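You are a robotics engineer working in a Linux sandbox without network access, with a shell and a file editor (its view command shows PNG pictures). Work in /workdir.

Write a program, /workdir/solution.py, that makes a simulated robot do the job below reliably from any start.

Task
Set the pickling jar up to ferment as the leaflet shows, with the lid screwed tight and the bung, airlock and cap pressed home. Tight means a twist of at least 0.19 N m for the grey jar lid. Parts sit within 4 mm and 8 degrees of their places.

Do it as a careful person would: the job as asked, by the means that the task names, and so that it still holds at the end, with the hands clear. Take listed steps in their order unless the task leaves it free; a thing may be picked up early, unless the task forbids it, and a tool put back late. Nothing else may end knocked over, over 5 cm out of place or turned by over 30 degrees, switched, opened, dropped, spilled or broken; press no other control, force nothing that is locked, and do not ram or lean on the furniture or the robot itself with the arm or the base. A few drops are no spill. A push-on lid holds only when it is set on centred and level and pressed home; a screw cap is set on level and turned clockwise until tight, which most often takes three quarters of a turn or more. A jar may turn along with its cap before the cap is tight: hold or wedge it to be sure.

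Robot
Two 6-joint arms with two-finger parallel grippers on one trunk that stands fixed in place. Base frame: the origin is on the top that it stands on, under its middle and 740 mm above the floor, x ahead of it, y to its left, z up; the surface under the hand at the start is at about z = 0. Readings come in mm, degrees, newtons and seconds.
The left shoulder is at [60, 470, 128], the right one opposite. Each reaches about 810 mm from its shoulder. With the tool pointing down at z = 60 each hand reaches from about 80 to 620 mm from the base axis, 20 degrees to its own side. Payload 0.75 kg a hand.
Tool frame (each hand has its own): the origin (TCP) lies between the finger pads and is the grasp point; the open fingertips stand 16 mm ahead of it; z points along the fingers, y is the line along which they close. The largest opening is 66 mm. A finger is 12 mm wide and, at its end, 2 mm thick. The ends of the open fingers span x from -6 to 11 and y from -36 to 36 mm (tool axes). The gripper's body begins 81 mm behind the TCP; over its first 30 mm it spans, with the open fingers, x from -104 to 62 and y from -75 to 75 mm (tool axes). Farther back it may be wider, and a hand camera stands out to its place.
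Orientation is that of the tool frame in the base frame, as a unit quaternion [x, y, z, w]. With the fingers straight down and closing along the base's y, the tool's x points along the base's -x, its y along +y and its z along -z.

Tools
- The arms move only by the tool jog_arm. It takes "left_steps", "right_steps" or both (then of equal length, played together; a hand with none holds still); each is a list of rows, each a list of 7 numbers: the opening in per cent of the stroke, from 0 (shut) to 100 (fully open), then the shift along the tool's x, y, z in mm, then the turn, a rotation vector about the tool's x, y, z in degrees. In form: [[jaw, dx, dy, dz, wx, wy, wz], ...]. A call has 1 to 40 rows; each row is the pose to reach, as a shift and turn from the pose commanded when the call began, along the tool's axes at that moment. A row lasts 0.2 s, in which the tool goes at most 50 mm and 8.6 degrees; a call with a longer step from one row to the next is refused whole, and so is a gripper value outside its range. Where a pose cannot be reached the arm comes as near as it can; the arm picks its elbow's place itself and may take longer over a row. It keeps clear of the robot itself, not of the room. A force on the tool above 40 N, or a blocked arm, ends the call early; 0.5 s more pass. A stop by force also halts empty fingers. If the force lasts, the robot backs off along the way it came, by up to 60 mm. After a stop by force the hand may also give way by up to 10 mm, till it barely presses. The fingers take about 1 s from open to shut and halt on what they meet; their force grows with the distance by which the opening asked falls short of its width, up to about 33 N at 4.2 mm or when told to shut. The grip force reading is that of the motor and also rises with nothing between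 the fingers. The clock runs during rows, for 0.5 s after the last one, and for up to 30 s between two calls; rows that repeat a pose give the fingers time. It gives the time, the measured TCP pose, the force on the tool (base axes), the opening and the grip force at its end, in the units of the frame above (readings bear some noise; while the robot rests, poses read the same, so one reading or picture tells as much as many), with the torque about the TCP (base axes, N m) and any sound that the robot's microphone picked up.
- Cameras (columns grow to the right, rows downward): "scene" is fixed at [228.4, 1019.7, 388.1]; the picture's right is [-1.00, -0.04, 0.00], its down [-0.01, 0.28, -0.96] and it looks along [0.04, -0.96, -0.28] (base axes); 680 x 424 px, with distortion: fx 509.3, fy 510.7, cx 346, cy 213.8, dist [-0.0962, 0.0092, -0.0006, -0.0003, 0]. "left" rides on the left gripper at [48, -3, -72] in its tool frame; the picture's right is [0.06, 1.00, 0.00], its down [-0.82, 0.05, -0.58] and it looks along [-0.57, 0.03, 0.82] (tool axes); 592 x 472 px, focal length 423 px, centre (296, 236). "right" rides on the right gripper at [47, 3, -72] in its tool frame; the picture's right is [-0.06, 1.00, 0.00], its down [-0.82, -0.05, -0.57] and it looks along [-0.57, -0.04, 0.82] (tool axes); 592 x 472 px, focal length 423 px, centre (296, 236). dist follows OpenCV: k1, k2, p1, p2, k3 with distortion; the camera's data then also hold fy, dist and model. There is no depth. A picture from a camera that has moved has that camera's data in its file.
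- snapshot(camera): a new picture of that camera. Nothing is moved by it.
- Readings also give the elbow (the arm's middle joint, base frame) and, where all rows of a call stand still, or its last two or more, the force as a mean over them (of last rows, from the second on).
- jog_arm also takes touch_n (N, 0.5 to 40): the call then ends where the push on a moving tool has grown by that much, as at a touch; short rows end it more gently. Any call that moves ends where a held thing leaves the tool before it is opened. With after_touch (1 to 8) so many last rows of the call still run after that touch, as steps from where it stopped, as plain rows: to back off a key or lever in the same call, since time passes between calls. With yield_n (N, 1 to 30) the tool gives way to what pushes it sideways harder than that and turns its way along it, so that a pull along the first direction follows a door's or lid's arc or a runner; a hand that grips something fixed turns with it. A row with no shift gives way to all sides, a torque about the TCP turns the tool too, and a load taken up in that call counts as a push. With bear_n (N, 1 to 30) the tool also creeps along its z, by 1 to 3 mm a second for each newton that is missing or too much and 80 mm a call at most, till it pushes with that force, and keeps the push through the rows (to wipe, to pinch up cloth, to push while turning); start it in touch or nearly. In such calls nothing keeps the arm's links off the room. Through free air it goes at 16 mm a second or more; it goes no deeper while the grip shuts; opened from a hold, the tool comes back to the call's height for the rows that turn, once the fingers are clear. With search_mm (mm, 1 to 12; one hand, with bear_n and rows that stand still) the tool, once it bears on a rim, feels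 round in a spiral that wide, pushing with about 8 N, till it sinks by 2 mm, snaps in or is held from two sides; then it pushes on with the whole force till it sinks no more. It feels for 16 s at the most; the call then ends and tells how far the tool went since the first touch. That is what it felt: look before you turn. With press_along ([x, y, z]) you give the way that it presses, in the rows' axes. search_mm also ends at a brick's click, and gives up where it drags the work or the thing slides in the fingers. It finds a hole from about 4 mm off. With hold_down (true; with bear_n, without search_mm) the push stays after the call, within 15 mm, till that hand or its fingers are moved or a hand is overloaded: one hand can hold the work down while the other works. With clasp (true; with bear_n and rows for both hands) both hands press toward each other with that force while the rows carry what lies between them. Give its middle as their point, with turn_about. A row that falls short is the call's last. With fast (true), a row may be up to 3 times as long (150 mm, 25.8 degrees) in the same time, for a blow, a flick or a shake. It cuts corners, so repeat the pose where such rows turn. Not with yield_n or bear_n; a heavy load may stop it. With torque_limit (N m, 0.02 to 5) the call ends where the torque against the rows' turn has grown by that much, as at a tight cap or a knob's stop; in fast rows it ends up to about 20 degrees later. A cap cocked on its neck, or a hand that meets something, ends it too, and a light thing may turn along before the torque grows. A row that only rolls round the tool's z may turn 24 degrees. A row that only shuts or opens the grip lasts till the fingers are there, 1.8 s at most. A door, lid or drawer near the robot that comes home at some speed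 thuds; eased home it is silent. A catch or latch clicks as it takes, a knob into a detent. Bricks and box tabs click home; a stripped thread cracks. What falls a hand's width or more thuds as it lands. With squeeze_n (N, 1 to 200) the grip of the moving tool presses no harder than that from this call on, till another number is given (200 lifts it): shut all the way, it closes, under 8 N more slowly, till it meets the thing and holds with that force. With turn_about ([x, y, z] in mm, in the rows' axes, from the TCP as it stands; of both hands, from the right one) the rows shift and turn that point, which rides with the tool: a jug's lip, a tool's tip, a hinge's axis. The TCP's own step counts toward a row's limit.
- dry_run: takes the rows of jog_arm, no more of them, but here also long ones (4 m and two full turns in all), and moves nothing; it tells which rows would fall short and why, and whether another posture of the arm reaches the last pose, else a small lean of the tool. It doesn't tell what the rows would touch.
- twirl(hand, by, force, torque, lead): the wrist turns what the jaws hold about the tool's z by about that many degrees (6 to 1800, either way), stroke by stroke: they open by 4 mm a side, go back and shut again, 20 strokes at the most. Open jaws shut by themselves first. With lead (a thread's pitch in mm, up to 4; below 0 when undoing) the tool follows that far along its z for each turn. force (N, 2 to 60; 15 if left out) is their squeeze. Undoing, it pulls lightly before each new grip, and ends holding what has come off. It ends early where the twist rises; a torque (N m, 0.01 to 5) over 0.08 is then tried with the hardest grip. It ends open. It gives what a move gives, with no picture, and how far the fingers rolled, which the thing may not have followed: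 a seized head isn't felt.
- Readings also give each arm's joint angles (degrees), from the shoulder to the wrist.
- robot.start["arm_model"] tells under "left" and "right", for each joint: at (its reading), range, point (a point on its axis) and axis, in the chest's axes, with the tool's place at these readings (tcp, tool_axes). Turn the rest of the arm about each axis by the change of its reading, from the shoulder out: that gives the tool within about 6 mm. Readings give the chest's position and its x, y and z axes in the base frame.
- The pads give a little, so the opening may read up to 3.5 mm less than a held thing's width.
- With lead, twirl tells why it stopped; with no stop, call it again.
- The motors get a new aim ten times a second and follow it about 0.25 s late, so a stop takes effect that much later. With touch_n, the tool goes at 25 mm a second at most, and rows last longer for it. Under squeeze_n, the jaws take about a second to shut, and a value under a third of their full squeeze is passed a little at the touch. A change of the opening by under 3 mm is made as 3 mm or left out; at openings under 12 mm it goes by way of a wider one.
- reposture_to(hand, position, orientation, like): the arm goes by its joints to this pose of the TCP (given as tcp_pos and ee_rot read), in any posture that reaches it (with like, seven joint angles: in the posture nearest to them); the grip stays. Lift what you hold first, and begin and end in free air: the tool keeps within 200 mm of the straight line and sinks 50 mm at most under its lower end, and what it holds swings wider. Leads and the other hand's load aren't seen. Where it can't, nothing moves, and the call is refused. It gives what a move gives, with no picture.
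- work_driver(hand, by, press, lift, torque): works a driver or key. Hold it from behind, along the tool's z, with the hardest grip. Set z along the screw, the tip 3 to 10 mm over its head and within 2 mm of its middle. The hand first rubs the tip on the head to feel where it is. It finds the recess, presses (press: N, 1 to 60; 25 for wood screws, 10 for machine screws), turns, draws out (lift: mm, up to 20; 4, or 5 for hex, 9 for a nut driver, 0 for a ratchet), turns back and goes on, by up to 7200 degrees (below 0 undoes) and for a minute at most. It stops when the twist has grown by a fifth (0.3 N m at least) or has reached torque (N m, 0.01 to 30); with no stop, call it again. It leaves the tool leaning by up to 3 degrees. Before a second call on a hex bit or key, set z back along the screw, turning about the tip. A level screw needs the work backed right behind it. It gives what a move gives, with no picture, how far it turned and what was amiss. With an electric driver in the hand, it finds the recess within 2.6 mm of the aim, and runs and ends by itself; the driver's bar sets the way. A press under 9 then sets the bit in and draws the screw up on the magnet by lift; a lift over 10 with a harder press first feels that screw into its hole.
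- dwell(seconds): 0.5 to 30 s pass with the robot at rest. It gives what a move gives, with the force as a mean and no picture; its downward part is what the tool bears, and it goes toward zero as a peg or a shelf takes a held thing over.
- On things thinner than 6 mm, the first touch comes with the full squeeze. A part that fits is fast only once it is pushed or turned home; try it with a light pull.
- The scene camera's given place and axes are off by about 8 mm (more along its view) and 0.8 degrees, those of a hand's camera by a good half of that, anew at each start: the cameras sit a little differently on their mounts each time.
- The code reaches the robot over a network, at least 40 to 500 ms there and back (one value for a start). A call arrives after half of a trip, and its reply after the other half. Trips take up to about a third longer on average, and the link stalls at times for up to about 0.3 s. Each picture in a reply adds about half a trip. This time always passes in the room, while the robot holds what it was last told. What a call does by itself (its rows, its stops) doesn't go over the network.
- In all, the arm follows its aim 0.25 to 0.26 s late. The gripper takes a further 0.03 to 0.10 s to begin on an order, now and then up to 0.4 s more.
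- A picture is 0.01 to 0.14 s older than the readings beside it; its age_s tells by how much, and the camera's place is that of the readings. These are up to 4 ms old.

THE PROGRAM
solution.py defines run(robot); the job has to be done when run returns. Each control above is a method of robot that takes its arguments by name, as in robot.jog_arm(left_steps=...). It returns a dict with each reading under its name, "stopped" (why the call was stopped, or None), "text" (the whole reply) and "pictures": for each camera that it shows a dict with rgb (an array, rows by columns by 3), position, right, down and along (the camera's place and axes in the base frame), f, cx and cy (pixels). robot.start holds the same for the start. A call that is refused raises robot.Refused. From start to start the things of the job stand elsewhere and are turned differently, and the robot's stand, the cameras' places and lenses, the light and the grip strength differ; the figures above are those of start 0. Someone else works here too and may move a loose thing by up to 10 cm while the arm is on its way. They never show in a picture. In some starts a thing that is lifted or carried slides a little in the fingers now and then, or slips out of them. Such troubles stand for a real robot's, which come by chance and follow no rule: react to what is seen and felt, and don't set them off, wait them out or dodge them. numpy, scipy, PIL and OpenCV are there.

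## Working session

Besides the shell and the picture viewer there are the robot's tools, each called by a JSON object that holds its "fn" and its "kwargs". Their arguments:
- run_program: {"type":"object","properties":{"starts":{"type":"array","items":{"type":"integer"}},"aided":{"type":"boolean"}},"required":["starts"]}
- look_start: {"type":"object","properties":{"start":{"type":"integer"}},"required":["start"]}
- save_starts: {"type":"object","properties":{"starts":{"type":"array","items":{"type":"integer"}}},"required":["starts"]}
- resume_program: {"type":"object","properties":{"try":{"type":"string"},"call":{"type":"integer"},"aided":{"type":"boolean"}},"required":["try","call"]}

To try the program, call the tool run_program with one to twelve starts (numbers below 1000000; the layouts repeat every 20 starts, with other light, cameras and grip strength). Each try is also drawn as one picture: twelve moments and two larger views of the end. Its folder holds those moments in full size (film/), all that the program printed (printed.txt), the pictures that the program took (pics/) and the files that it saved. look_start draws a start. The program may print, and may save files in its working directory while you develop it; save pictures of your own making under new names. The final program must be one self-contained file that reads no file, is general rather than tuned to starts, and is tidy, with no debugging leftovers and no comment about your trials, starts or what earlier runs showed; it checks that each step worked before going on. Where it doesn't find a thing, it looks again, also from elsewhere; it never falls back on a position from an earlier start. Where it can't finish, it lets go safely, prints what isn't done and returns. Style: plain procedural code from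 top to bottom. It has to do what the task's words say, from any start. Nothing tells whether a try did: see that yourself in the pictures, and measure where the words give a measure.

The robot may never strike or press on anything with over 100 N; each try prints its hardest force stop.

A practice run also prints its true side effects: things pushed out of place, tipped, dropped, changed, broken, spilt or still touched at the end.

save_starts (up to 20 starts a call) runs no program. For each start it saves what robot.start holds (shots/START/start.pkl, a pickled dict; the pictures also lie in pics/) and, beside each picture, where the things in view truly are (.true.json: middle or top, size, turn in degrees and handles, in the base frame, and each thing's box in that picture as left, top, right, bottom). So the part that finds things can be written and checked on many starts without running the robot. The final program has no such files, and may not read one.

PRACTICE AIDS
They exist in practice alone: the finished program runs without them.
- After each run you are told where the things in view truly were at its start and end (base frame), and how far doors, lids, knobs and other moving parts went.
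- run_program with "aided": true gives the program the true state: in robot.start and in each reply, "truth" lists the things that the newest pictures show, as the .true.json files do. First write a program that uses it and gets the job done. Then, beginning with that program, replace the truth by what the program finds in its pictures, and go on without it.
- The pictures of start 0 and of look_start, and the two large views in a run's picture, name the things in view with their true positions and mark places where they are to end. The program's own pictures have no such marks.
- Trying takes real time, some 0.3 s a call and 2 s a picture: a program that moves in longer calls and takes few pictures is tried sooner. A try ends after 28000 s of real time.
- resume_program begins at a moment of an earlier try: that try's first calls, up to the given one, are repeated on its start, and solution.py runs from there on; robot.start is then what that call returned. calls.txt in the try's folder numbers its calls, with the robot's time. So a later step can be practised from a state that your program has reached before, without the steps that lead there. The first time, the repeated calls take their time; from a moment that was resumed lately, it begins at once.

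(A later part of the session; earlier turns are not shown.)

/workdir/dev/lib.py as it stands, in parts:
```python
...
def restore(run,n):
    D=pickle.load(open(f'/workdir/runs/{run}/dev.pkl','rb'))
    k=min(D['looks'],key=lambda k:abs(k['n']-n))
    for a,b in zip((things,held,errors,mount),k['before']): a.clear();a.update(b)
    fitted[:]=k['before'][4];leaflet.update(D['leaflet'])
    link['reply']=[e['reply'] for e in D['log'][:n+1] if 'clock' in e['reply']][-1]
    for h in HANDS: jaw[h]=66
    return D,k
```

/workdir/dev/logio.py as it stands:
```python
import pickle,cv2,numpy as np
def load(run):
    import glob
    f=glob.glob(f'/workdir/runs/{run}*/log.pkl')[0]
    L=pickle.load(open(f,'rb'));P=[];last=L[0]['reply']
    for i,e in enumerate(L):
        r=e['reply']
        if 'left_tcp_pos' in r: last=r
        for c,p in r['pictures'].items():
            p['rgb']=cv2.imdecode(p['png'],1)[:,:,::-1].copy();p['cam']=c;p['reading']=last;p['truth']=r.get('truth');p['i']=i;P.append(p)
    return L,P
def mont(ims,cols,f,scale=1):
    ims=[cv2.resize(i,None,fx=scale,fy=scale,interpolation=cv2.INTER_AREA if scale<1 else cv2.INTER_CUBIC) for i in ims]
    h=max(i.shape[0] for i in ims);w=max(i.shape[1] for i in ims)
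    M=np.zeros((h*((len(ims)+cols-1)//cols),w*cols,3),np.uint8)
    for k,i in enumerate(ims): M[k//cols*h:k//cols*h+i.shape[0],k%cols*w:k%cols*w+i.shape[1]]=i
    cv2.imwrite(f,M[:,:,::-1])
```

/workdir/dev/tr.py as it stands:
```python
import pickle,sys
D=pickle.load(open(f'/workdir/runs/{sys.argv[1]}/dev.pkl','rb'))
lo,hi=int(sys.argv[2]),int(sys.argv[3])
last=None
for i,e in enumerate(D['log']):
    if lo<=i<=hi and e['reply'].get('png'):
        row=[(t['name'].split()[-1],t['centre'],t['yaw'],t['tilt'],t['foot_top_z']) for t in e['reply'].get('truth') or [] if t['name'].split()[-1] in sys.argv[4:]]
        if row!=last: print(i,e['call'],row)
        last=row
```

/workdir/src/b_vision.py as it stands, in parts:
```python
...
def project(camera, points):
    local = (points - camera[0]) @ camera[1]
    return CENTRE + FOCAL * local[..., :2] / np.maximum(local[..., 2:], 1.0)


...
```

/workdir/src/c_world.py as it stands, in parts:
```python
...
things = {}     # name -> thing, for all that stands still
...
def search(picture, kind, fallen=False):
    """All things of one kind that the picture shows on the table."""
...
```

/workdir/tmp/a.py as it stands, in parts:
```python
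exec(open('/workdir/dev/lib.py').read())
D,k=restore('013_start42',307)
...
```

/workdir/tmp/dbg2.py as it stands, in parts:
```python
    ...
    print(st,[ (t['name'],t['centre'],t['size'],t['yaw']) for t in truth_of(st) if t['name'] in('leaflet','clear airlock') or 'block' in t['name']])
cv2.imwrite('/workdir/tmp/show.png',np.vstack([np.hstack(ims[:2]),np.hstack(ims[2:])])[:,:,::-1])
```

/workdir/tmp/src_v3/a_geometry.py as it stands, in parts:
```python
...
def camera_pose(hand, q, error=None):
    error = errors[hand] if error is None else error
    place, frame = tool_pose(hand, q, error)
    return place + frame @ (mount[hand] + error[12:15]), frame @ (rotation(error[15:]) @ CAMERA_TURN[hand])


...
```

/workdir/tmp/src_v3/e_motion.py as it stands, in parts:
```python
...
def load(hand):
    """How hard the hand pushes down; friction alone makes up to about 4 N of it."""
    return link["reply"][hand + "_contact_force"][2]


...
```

```bash
cd /workdir; for s in 83 89 92; do echo == $s; grep -E "VIEWS|TROUBLE|gripped|plan|>>" runs/016_start$s/notes.txt | cut -c1-150; python3 dev/tr.py 016_start$s 24 400 float cap bung jar | cut -c1-250 | awk 'NR%3==0' | head -0; done
```

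```text
== 83
[23 52] plan {'hand': 'right', 'height': np.int64(30), 'tilt': np.float64(-45.0), 'pick': np.float64(0.0), 'put': np.float64(-180.0), 'cost': np.float
[29 63] gripped float 20.6 [-9.1 -0.2 18.8] [ 0.7  0.  -0.7]
[38 80] VIEWS float [ 459.9 -280.5   10.9] [ 0.7 -0.7  0. ]
[50 103] plan {'hand': 'right', 'height': np.int64(17), 'tilt': np.float64(135.0), 'pick': np.float64(0.0), 'put': np.float64(45.0), 'cost': np.float6
[57 117] gripped float 19.3 [-0.1 -0.9 10.2] [-0.7  0.   0.7]
[66 133] VIEWS float [ 460.8 -279.4   17. ] [ 0.  0. -1.]
[79 162] plan {'hand': 'left', 'height': np.float64(10.5), 'tilt': np.float64(45.0), 'pick': np.float64(-135.0), 'put': np.float64(0.0), 'cost': np.fl
[88 183] gripped cap 42.4 [ 2.8 -2.7 11.6] [-0.7  0.  -0.7]
[96 198] VIEWS cap [379.3  79.7  21.8] [-0.7 -0.7  0. ]
[109 228] plan {'hand': 'left', 'height': np.float64(7.0), 'tilt': np.float64(135.0), 'pick': np.float64(0.0), 'put': np.float64(105.0), 'cost': np.fl
[119 244] gripped cap 42.4 [-1.3  0.5 11.8] [-0.7  0.   0.7]
[127 260] VIEWS cap [380.4 159.9   8.2] [ 0.  0. -1.]
[140 287] plan {'hand': 'left', 'height': np.float64(20.5), 'tilt': np.float64(50.0), 'pick': np.float64(-165.0), 'put': np.float64(0.0), 'cost': np.f
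[150 302] gripped bung 23.9 [ 7.3 -0.4 15.9] [-0.8  0.  -0.6]
[160 320] VIEWS bung [259.9  79.5  14.8] [1. 0. 0.]
[173 347] plan {'hand': 'left', 'height': np.float64(15.0), 'tilt': np.float64(-125.0), 'pick': np.float64(165.0), 'put': np.float64(165.0), 'cost': n
[179 357] gripped bung 24.8 [-2.4 -1.3  6.9] [0.8 0.  0.6]
[188 374] VIEWS bung [261.1  79.8  12. ] [ 0.  0. -1.]
== 89
[23 48] plan {'hand': 'left', 'height': np.int64(30), 'tilt': np.float64(50.0), 'pick': np.float64(15.0), 'put': np.float64(0.0), 'cost': np.float64(6
[29 60] gripped float 20.6 [10.7  1.7 18.9] [-0.8 -0.  -0.6]
[37 76] VIEWS float [140.4 198.6  10.9] [-0. -1.  0.]
[51 110] plan {'hand': 'left', 'height': np.int64(17), 'tilt': np.float64(-125.0), 'pick': np.float64(-180.0), 'put': np.float64(-30.0), 'cost': np.fl
[62 134] TROUBLE the fingers have not closed on the float as they should
[64 137] plan {'hand': 'right', 'height': np.float64(10.5), 'tilt': np.float64(45.0), 'pick': np.float64(150.0), 'put': np.float64(0.0), 'cost': np.fl
[72 156] gripped cap 42.0 [ 2.5  0.7 11. ] [-0.7 -0.  -0.7]
[81 173] VIEWS cap [ 340.3 -199.3   21.8] [1. 0. 0.]
[99 198] plan {'hand': 'right', 'height': np.float64(7.0), 'tilt': np.float64(-130.0), 'pick': np.float64(165.0), 'put': np.float64(-150.0), 'cost': n
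[106 208] gripped cap 42.3 [ 2.1  0.1 10.6] [0.8 0.  0.6]
[115 224] VIEWS cap [ 420.8 -240.3    8.2] [ 0.  0. -1.]
[134 259] plan {'hand': 'left', 'height': np.float64(20.5), 'tilt': np.float64(50.0), 'pick': np.float64(-15.0), 'put': np.float64(0.0), 'cost': np.fl
[140 273] TROUBLE the bung is not where it was
== 92
[23 54] plan {'hand': 'right', 'height': np.int64(30), 'tilt': np.float64(50.0), 'pick': np.float64(120.0), 'put': np.float64(0.0), 'cost': np.float64
[32 68] gripped float 20.5 [ 9.4  0.3 19.5] [-0.8  0.  -0.6]
[38 80]    >> jog_arm None stopped in row 3 (right hand): the force on the tool changed by as much as was asked; the commanded pose now l
[41 86] VIEWS float [ 340.2 -280.    10.9] [1. 0. 0.]
[54 117] plan {'hand': 'right', 'height': np.int64(17), 'tilt': np.float64(135.0), 'pick': np.float64(0.0), 'put': np.float64(0.0), 'cost': np.float64
[61 130] gripped float 19.4 [1.  1.3 8.8] [-0.7  0.   0.7]
[70 147] VIEWS float [ 340.3 -279.8   17. ] [ 0.  0. -1.]
[83 178] plan {'hand': 'right', 'height': np.float64(10.5), 'tilt': np.float64(45.0), 'pick': np.float64(105.0), 'put': np.float64(0.0), 'cost': np.fl
[94 199] gripped cap 42.6 [ 1.6  0.2 11.3] [-0.7  0.  -0.7]
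[104 219] VIEWS cap [ 460.  -320.3   21.8] [ 0.7 -0.7  0. ]
[116 241] plan {'hand': 'right', 'height': np.float64(7.0), 'tilt': np.float64(-130.0), 'pick': np.float64(-180.0), 'put': np.float64(-135.0), 'cost':
[122 252] gripped cap 42.6 [ 1.4 -1.4  9.1] [ 0.8 -0.   0.6]
[131 269] VIEWS cap [ 461.5 -320.     8.2] [ 0.  0. -1.]
[144 303] plan {'hand': 'right', 'height': np.float64(20.5), 'tilt': np.float64(50.0), 'pick': np.float64(-60.0), 'put': np.float64(0.0), 'cost': np.f
[154 319] gripped bung 24.3 [ 3.8  3.1 13.8] [-0.8 -0.  -0.7]
[162 336] VIEWS bung [ 300.5 -159.5   14.8] [ 0.7 -0.7  0. ]
[174 360] plan {'hand': 'left', 'height': np.float64(15.0), 'tilt': np.float64(-130.0), 'pick': np.float64(-165.0), 'put': np.float64(-180.0), 'cost':
[185 382] gripped bung 24.7 [-2.7 -1.1  7.7] [0.8 0.  0.6]
[194 402] VIEWS bung [139.5 200.5  12. ] [ 0.  0. -1.]
```

```bash
cd /workdir && python3 dev/tr.py 016_start89 24 400 float jar | cut -c1-200; sed -n '/VIEWS float/,/TROUBLE/p' runs/016_start89/notes.txt | cut -c1-170; tail -6 runs/016_start89/notes.txt | cut -c1-200; python3 dev/tr.py 016_start83 24 400 bung | cut -c1-200;python3 dev/tr.py 016_start92 24 400 bung | cut -c1-200
cat > dev/crops.py <<'E'
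exec(open('/workdir/dev/lib.py').read())
ims=[]
for spec in sys.argv[1:]:
    run,name,lo,hi=spec.split(':');D=pickle.load(open(f'/workdir/runs/{run}/dev.pkl','rb'))
    row=[]
    for k in D['looks']:
        if int(lo)<k['n']<=int(hi) and name in k['before'][0]:
            for a,b in zip((things,held,errors,mount),k['before']): a.clear();a.update(b)
            h=k['hand'];im=cv2.imdecode(D['log'][k['i']]['reply']['png'][h],1)
            u=project(camera_pose(h,k['q']),things[name]['at'])
            c=cv2.resize(cv2.getRectSubPix(im,(150,150),tuple(map(float,u))),(255,255),interpolation=cv2.INTER_CUBIC);cv2.putText(c,str(k['n']),(3,15),0,.5,(0,255,255),1);row.append(c)
    row=row[:6]
    while len(row)<6: row.append(0*row[0])
    ims.append(np.hstack(row))
cv2.imwrite('/workdir/tmp/show.png',np.vstack(ims))
E
python3 dev/crops.py 016_start83:float:38:50 016_start83:float:66:79 016_start83:cap:96:109 016_start83:cap:127:140 016_start89:float:37:51
```

```text
25 snapshot [('jar', [300.0, 46.0, 63.0], -93.0, 0, [0.0, 126.0]), ('float', [569.0, 72.0, 17.0], -8.0, 0, [0.0, 34.0])]
32 snapshot [('jar', [300.0, 46.0, 63.0], -93.0, 0, [0.0, 126.0]), ('float', [139.0, 199.0, 46.0], -180.0, 90, [32.0, 61.0])]
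39 snapshot [('jar', [300.0, 46.0, 63.0], -93.0, 0, [0.0, 126.0]), ('float', [136.0, 201.0, 11.0], 180.0, 90, [-2.0, 24.0])]
48 snapshot [('jar', [207.0, 32.0, 63.0], -92.0, 0, [0.0, 126.0]), ('float', [136.0, 201.0, 11.0], 180.0, 90, [-2.0, 24.0])]
[37 76] VIEWS float [140.4 198.6  10.9] [-0. -1.  0.]
[39 79]    look l jar:0.90/1.0[ 2.2 -0.5  1.8]
[41 82]    look l float:0.90/1.0[0.6 1.  1.3]
[43 86]    look l jar:1.00/0.5[-0.8  5.8  3.5] float:0.95/1.0[-0.3 -0.3 -1. ]
[45 90]    look l jar:0.96/1.0[ 3.5 -1.7 -1.4] float:0.94/1.0[-0.3 -0.2 -0.3]
[48 100]    look r float:0.84/1.0[-2.   1.3 -0.2]
[51 110]    look l float:0.93/1.0[ 1.3 -1.   2.6]
[51 110] plan {'hand': 'left', 'height': np.int64(17), 'tilt': np.float64(-125.0), 'pick': np.float64(-180.0), 'put': np.float64(-30.0), 'cost': np.float64(14.39989251752
[54 122]    look l float:0.99/1.0[ 0.9  0.7 -0.5]
[56 123]    look l float:0.99/1.0[ 0.5  0.2 -0.3]
[62 134] TROUBLE the fingers have not closed on the float as they should
[130 248]    look r cap:0.80/1.0[-1.6  0.6 -5.7]
[134 259]    look r cap:0.74/1.0[-0.8 -1.6 -4.3]
[134 259] plan {'hand': 'left', 'height': np.float64(20.5), 'tilt': np.float64(50.0), 'pick': np.float64(-15.0), 'put': np.float64(0.0), 'cost': np.float64(6.988393681978966), 'spot': {'kind': 'bung',
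[138 271]    look l 
[140 273]    look l 
[140 273] TROUBLE the bung is not where it was
25 snapshot [('bung', [288.0, 72.0, 12.0], -175.0, 0, [0.0, 24.0])]
154 snapshot [('bung', [267.0, 77.0, 52.0], -85.0, 89, [34.0, 70.0])]
162 snapshot [('bung', [265.0, 79.0, 14.0], -90.0, 90, [-6.0, 33.0])]
182 snapshot [('bung', [265.0, 79.0, 44.0], -158.0, 179, [32.0, 57.0])]
190 snapshot [('bung', [264.0, 76.0, 12.0], -157.0, 180, [0.0, 24.0])]
25 snapshot [('bung', [584.0, -296.0, 12.0], -74.0, 0, [0.0, 24.0])]
157 snapshot [('bung', [295.0, -159.0, 51.0], -134.0, 90, [32.0, 70.0])]
164 snapshot [('bung', [298.0, -158.0, 14.0], -135.0, 90, [-6.0, 33.0])]
188 snapshot [('bung', [134.0, 200.0, 50.0], -143.0, 179, [38.0, 62.0])]
196 snapshot [('bung', [135.0, 200.0, 12.0], -144.0, 180, [0.0, 24.0])]
```

View /workdir/tmp/show.png

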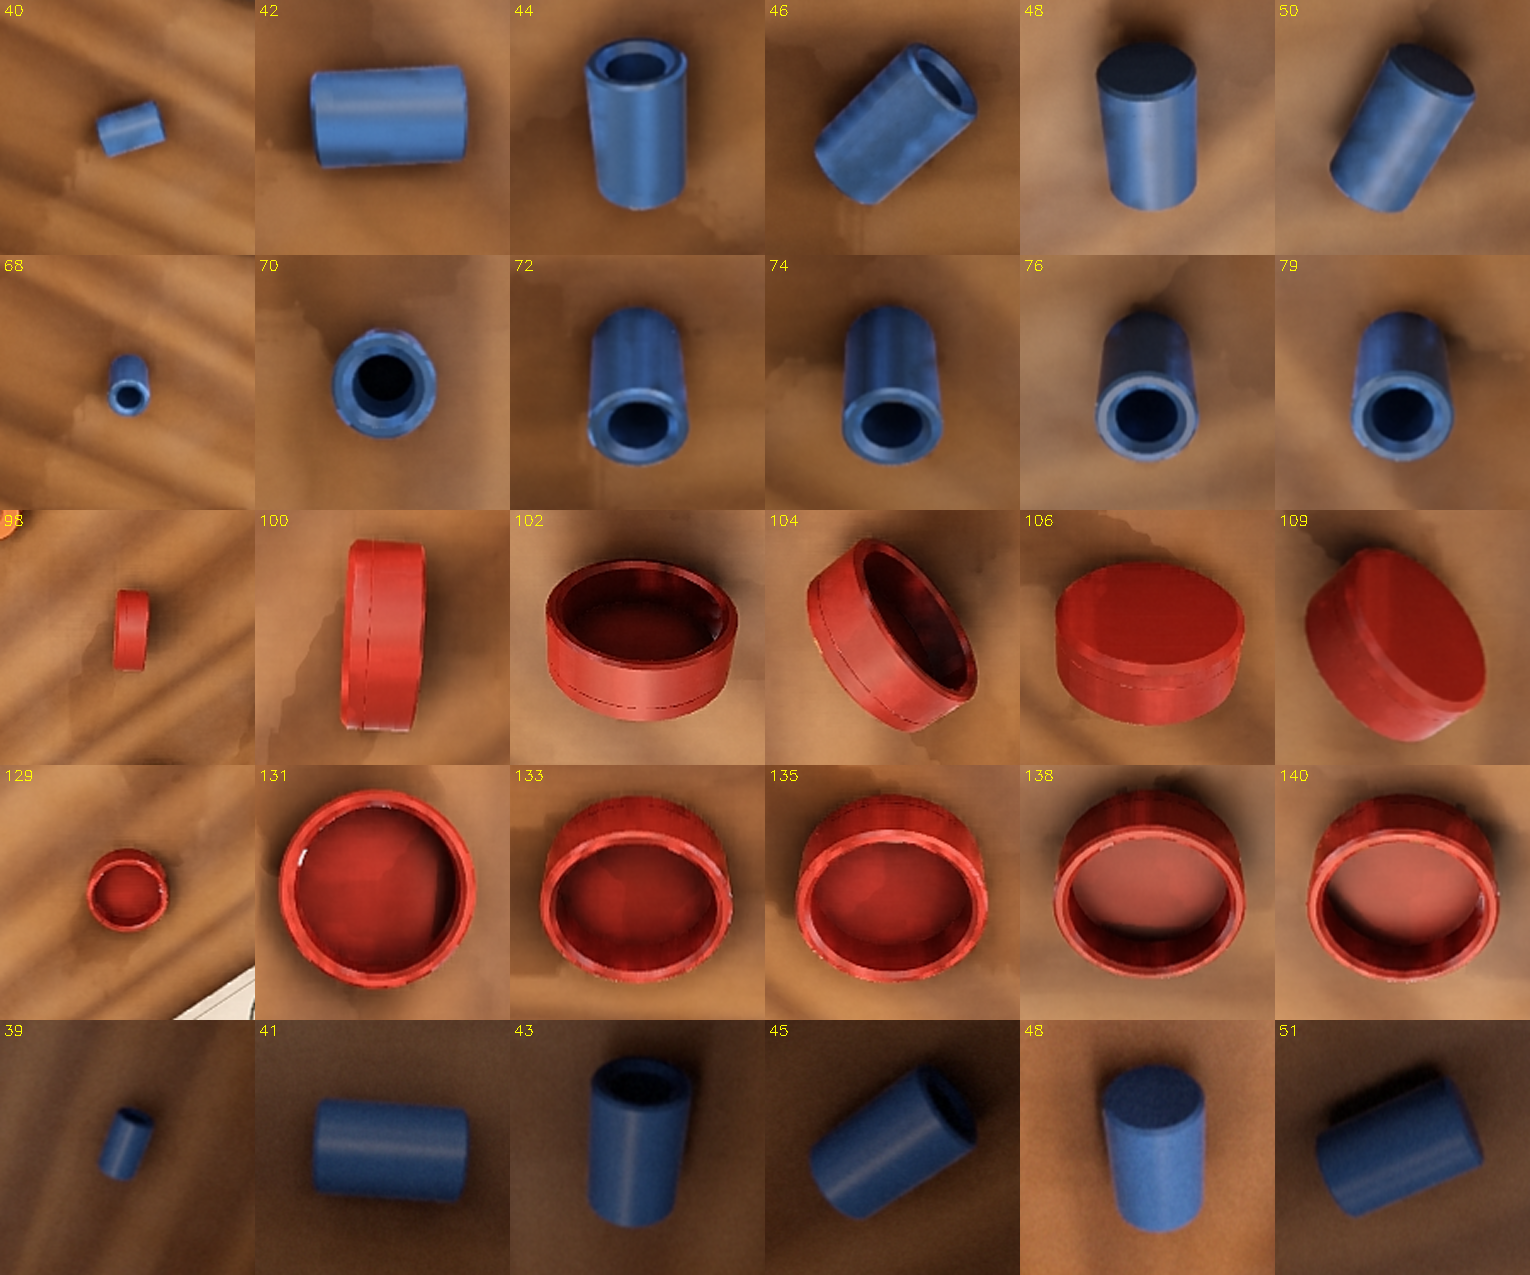

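```bash
cd /workdir && cat > dev/lowstat.py <<'E'
import re,glob,sys,collections
import numpy as np
rows=collections.defaultdict(list)
for f in sorted(sum((glob.glob(f'/workdir/runs/{p}*/notes.txt') for p in sys.argv[1:]),[])):
    part=None
    for l in open(f):
        m=re.search(r'\] plan (\w+)',l)
        if m: part=m[1]
        if '] press' in l: part='press'+part.replace('press','')
        m=re.search(r'lower (\S+) miss \[(.*?)\] F (\S+)',l)
        if m: rows[part,m[1]].append((float(m[2].split()[2]),float(m[3])))
for k,v in rows.items(): print(k,' '.join(f'{a:.0f}/{b:.0f}' for a,b in v))
E
python3 dev/lowstat.py 015
```

```text
('plate', '122') 2/10 -2/2 1/4 2/2 2/2 1/3 1/2 -2/2 -0/3 -2/3 3/11 4/13 4/15 3/15 3/13 4/15 4/10 2/16 2/5 1/2
('plate', '90') 1/4 1/2 1/3 0/4 1/3 2/3 -0/3 -0/3 -1/3 8/0 1/12
('plate', '87.5') 2/1 0/2 0/8 -1/12 -1/7 -1/3 0/3 0/6 -0/3
('plate', '85.5') 2/2 1/7 1/6 -0/3 2/12 2/11 1/14
('first', '120') -0/2 -1/0 -3/2 -1/1 -0/2 5/1 -0/1 -0/2 -2/2 -0/3
('first', '104') 1/1 3/0 2/0 -1/2 -0/2 2/7 -1/2 -0/3 0/4 0/2
('second', '120') 3/2 1/1 -1/2 -1/3 4/2 1/2 1/1 -1/2 -1/2 1/2
('second', '109') -1/-0 1/2 2/1 0/4 0/3 -2/1 3/2 -1/3 -1/2 -0/2
('second', '106.5') 4/2 0/-1 1/2 2/13 0/1 2/0 2/-1 1/8 -0/10 1/7
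('second', '104.5') 3/2 2/-2 3/-1 2/8 1/4 3/3
('lid', '122') 1/1 4/2 -1/2 1/3 1/3 1/2 -1/3 -1/3 -1/3 -0/3
('lid', '118') 1/2 0/2 -2/1 2/2 -2/4 2/2 -0/3 -1/6 -1/2 -0/3
('lid', '115.5') 1/12 3/0 1/0 -0/2 0/4 2/3 0/4 2/8 0/8 2/10
('collar', '156') 2/4 0/3 -0/4 7/3 2/4 1/1 1/3 -1/3 -2/1
('collar', '132') 4/2 4/3 1/3 5/4 1/-2 1/1 1/3 -1/3 -0/7
('collar', '129.5') 1/2 1/-0 1/2 2/3 3/2 1/-4 1/13 0/7
('collar', '127.5') 3/4 2/3 2/11 4/2 2/9 3/4
('bung', '156') 2/3 2/2 0/3 1/3 -0/2
('bung', '151') 0/4 -2/3 -0/2 2/2 -0/2
('bung', '148.5') 2/4 0/2 1/12 1/4 0/3
('bung', '146.5') 4/11 2/5 2/12 2/2
('pressbung', '0') 0/2 2/4 -1/3 0/3 -0/0
('pressbung', '-2') 2/4 2/3 1/7 2/5 2/7
('pressbung', '-4') 4/18 3/2 3/17 4/8 4/18
('airlock', '3') -1/3 0/3 -2/3
('airlock', '0') -0/4 -0/2 -1/6
('airlock', '-2') 1/12 1/9 1/13
('airlock', '168') -1/2 -0/2 -0/4 -1/2 1/2
('airlock', '158') -1/3 -3/2 1/3 -0/4 6/2
('airlock', '155.5') -0/6 -1/-3 -1/3 -1/5 0/5
('airlock', '153.5') 2/10 1/4 1/5 1/1 2/8
('pressairlock', '0') -0/4 0/5 2/4 3/4 -0/6 0/4 -2/11 -0/2
('pressairlock', '-2') 0/7 1/5 1/5 0/3 2/4 0/6 1/4
('pressairlock', '-4') 2/15 2/7 3/7 2/4 3/-1 2/14 3/6
('float', '225') 1/4 -3/5 -1/3 0/6 0/3
('float', '214') 2/5 -3/4 1/3 1/6 0/4
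('cap', '225') -0/4 3/5 1/4 2/5 2/3
('cap', '221') 2/5 7/5 -0/4 3/5 6/4
('cap', '218.5') 2/2 -0/10 -2/3 2/5 -1/10
('cap', '216.5') 3/4 0/5 2/6
('presscap', '0') -1/7 2/5 0/4 0/5 1/3
('plate', '3') -1/2 0/3 0/2
('plate', '0') 0/8 0/7 0/4
('lid', '113.5') 2/-1 2/11 2/15 2/11 3/4 2/9
('pressbung', '-6') 6/2
('pressairlock', '-6') 5/6 4/7 10/-1 4/18
('presscap', '-2') 2/5 1/6 2/6 1/4
('presscap', '-4') 4/13 3/16 3/3 3/8
('bung', '3') -1/2
('bung', '0') 0/7
('bung', '-2') 0/7
('first', '3') 0/3 -0/3
('first', '0') 0/-0 1/14
('first', '-2') 2/2
('second', '3') -1/3 -0/2
('second', '0') 1/13 -0/6
('presscap', '-6') 6/-2
('second', '-2') 2/5
('plate', '-2') 2/5
('float', '3') 1/3
('float', '0') -0/6
('float', '-2') 2/5
```

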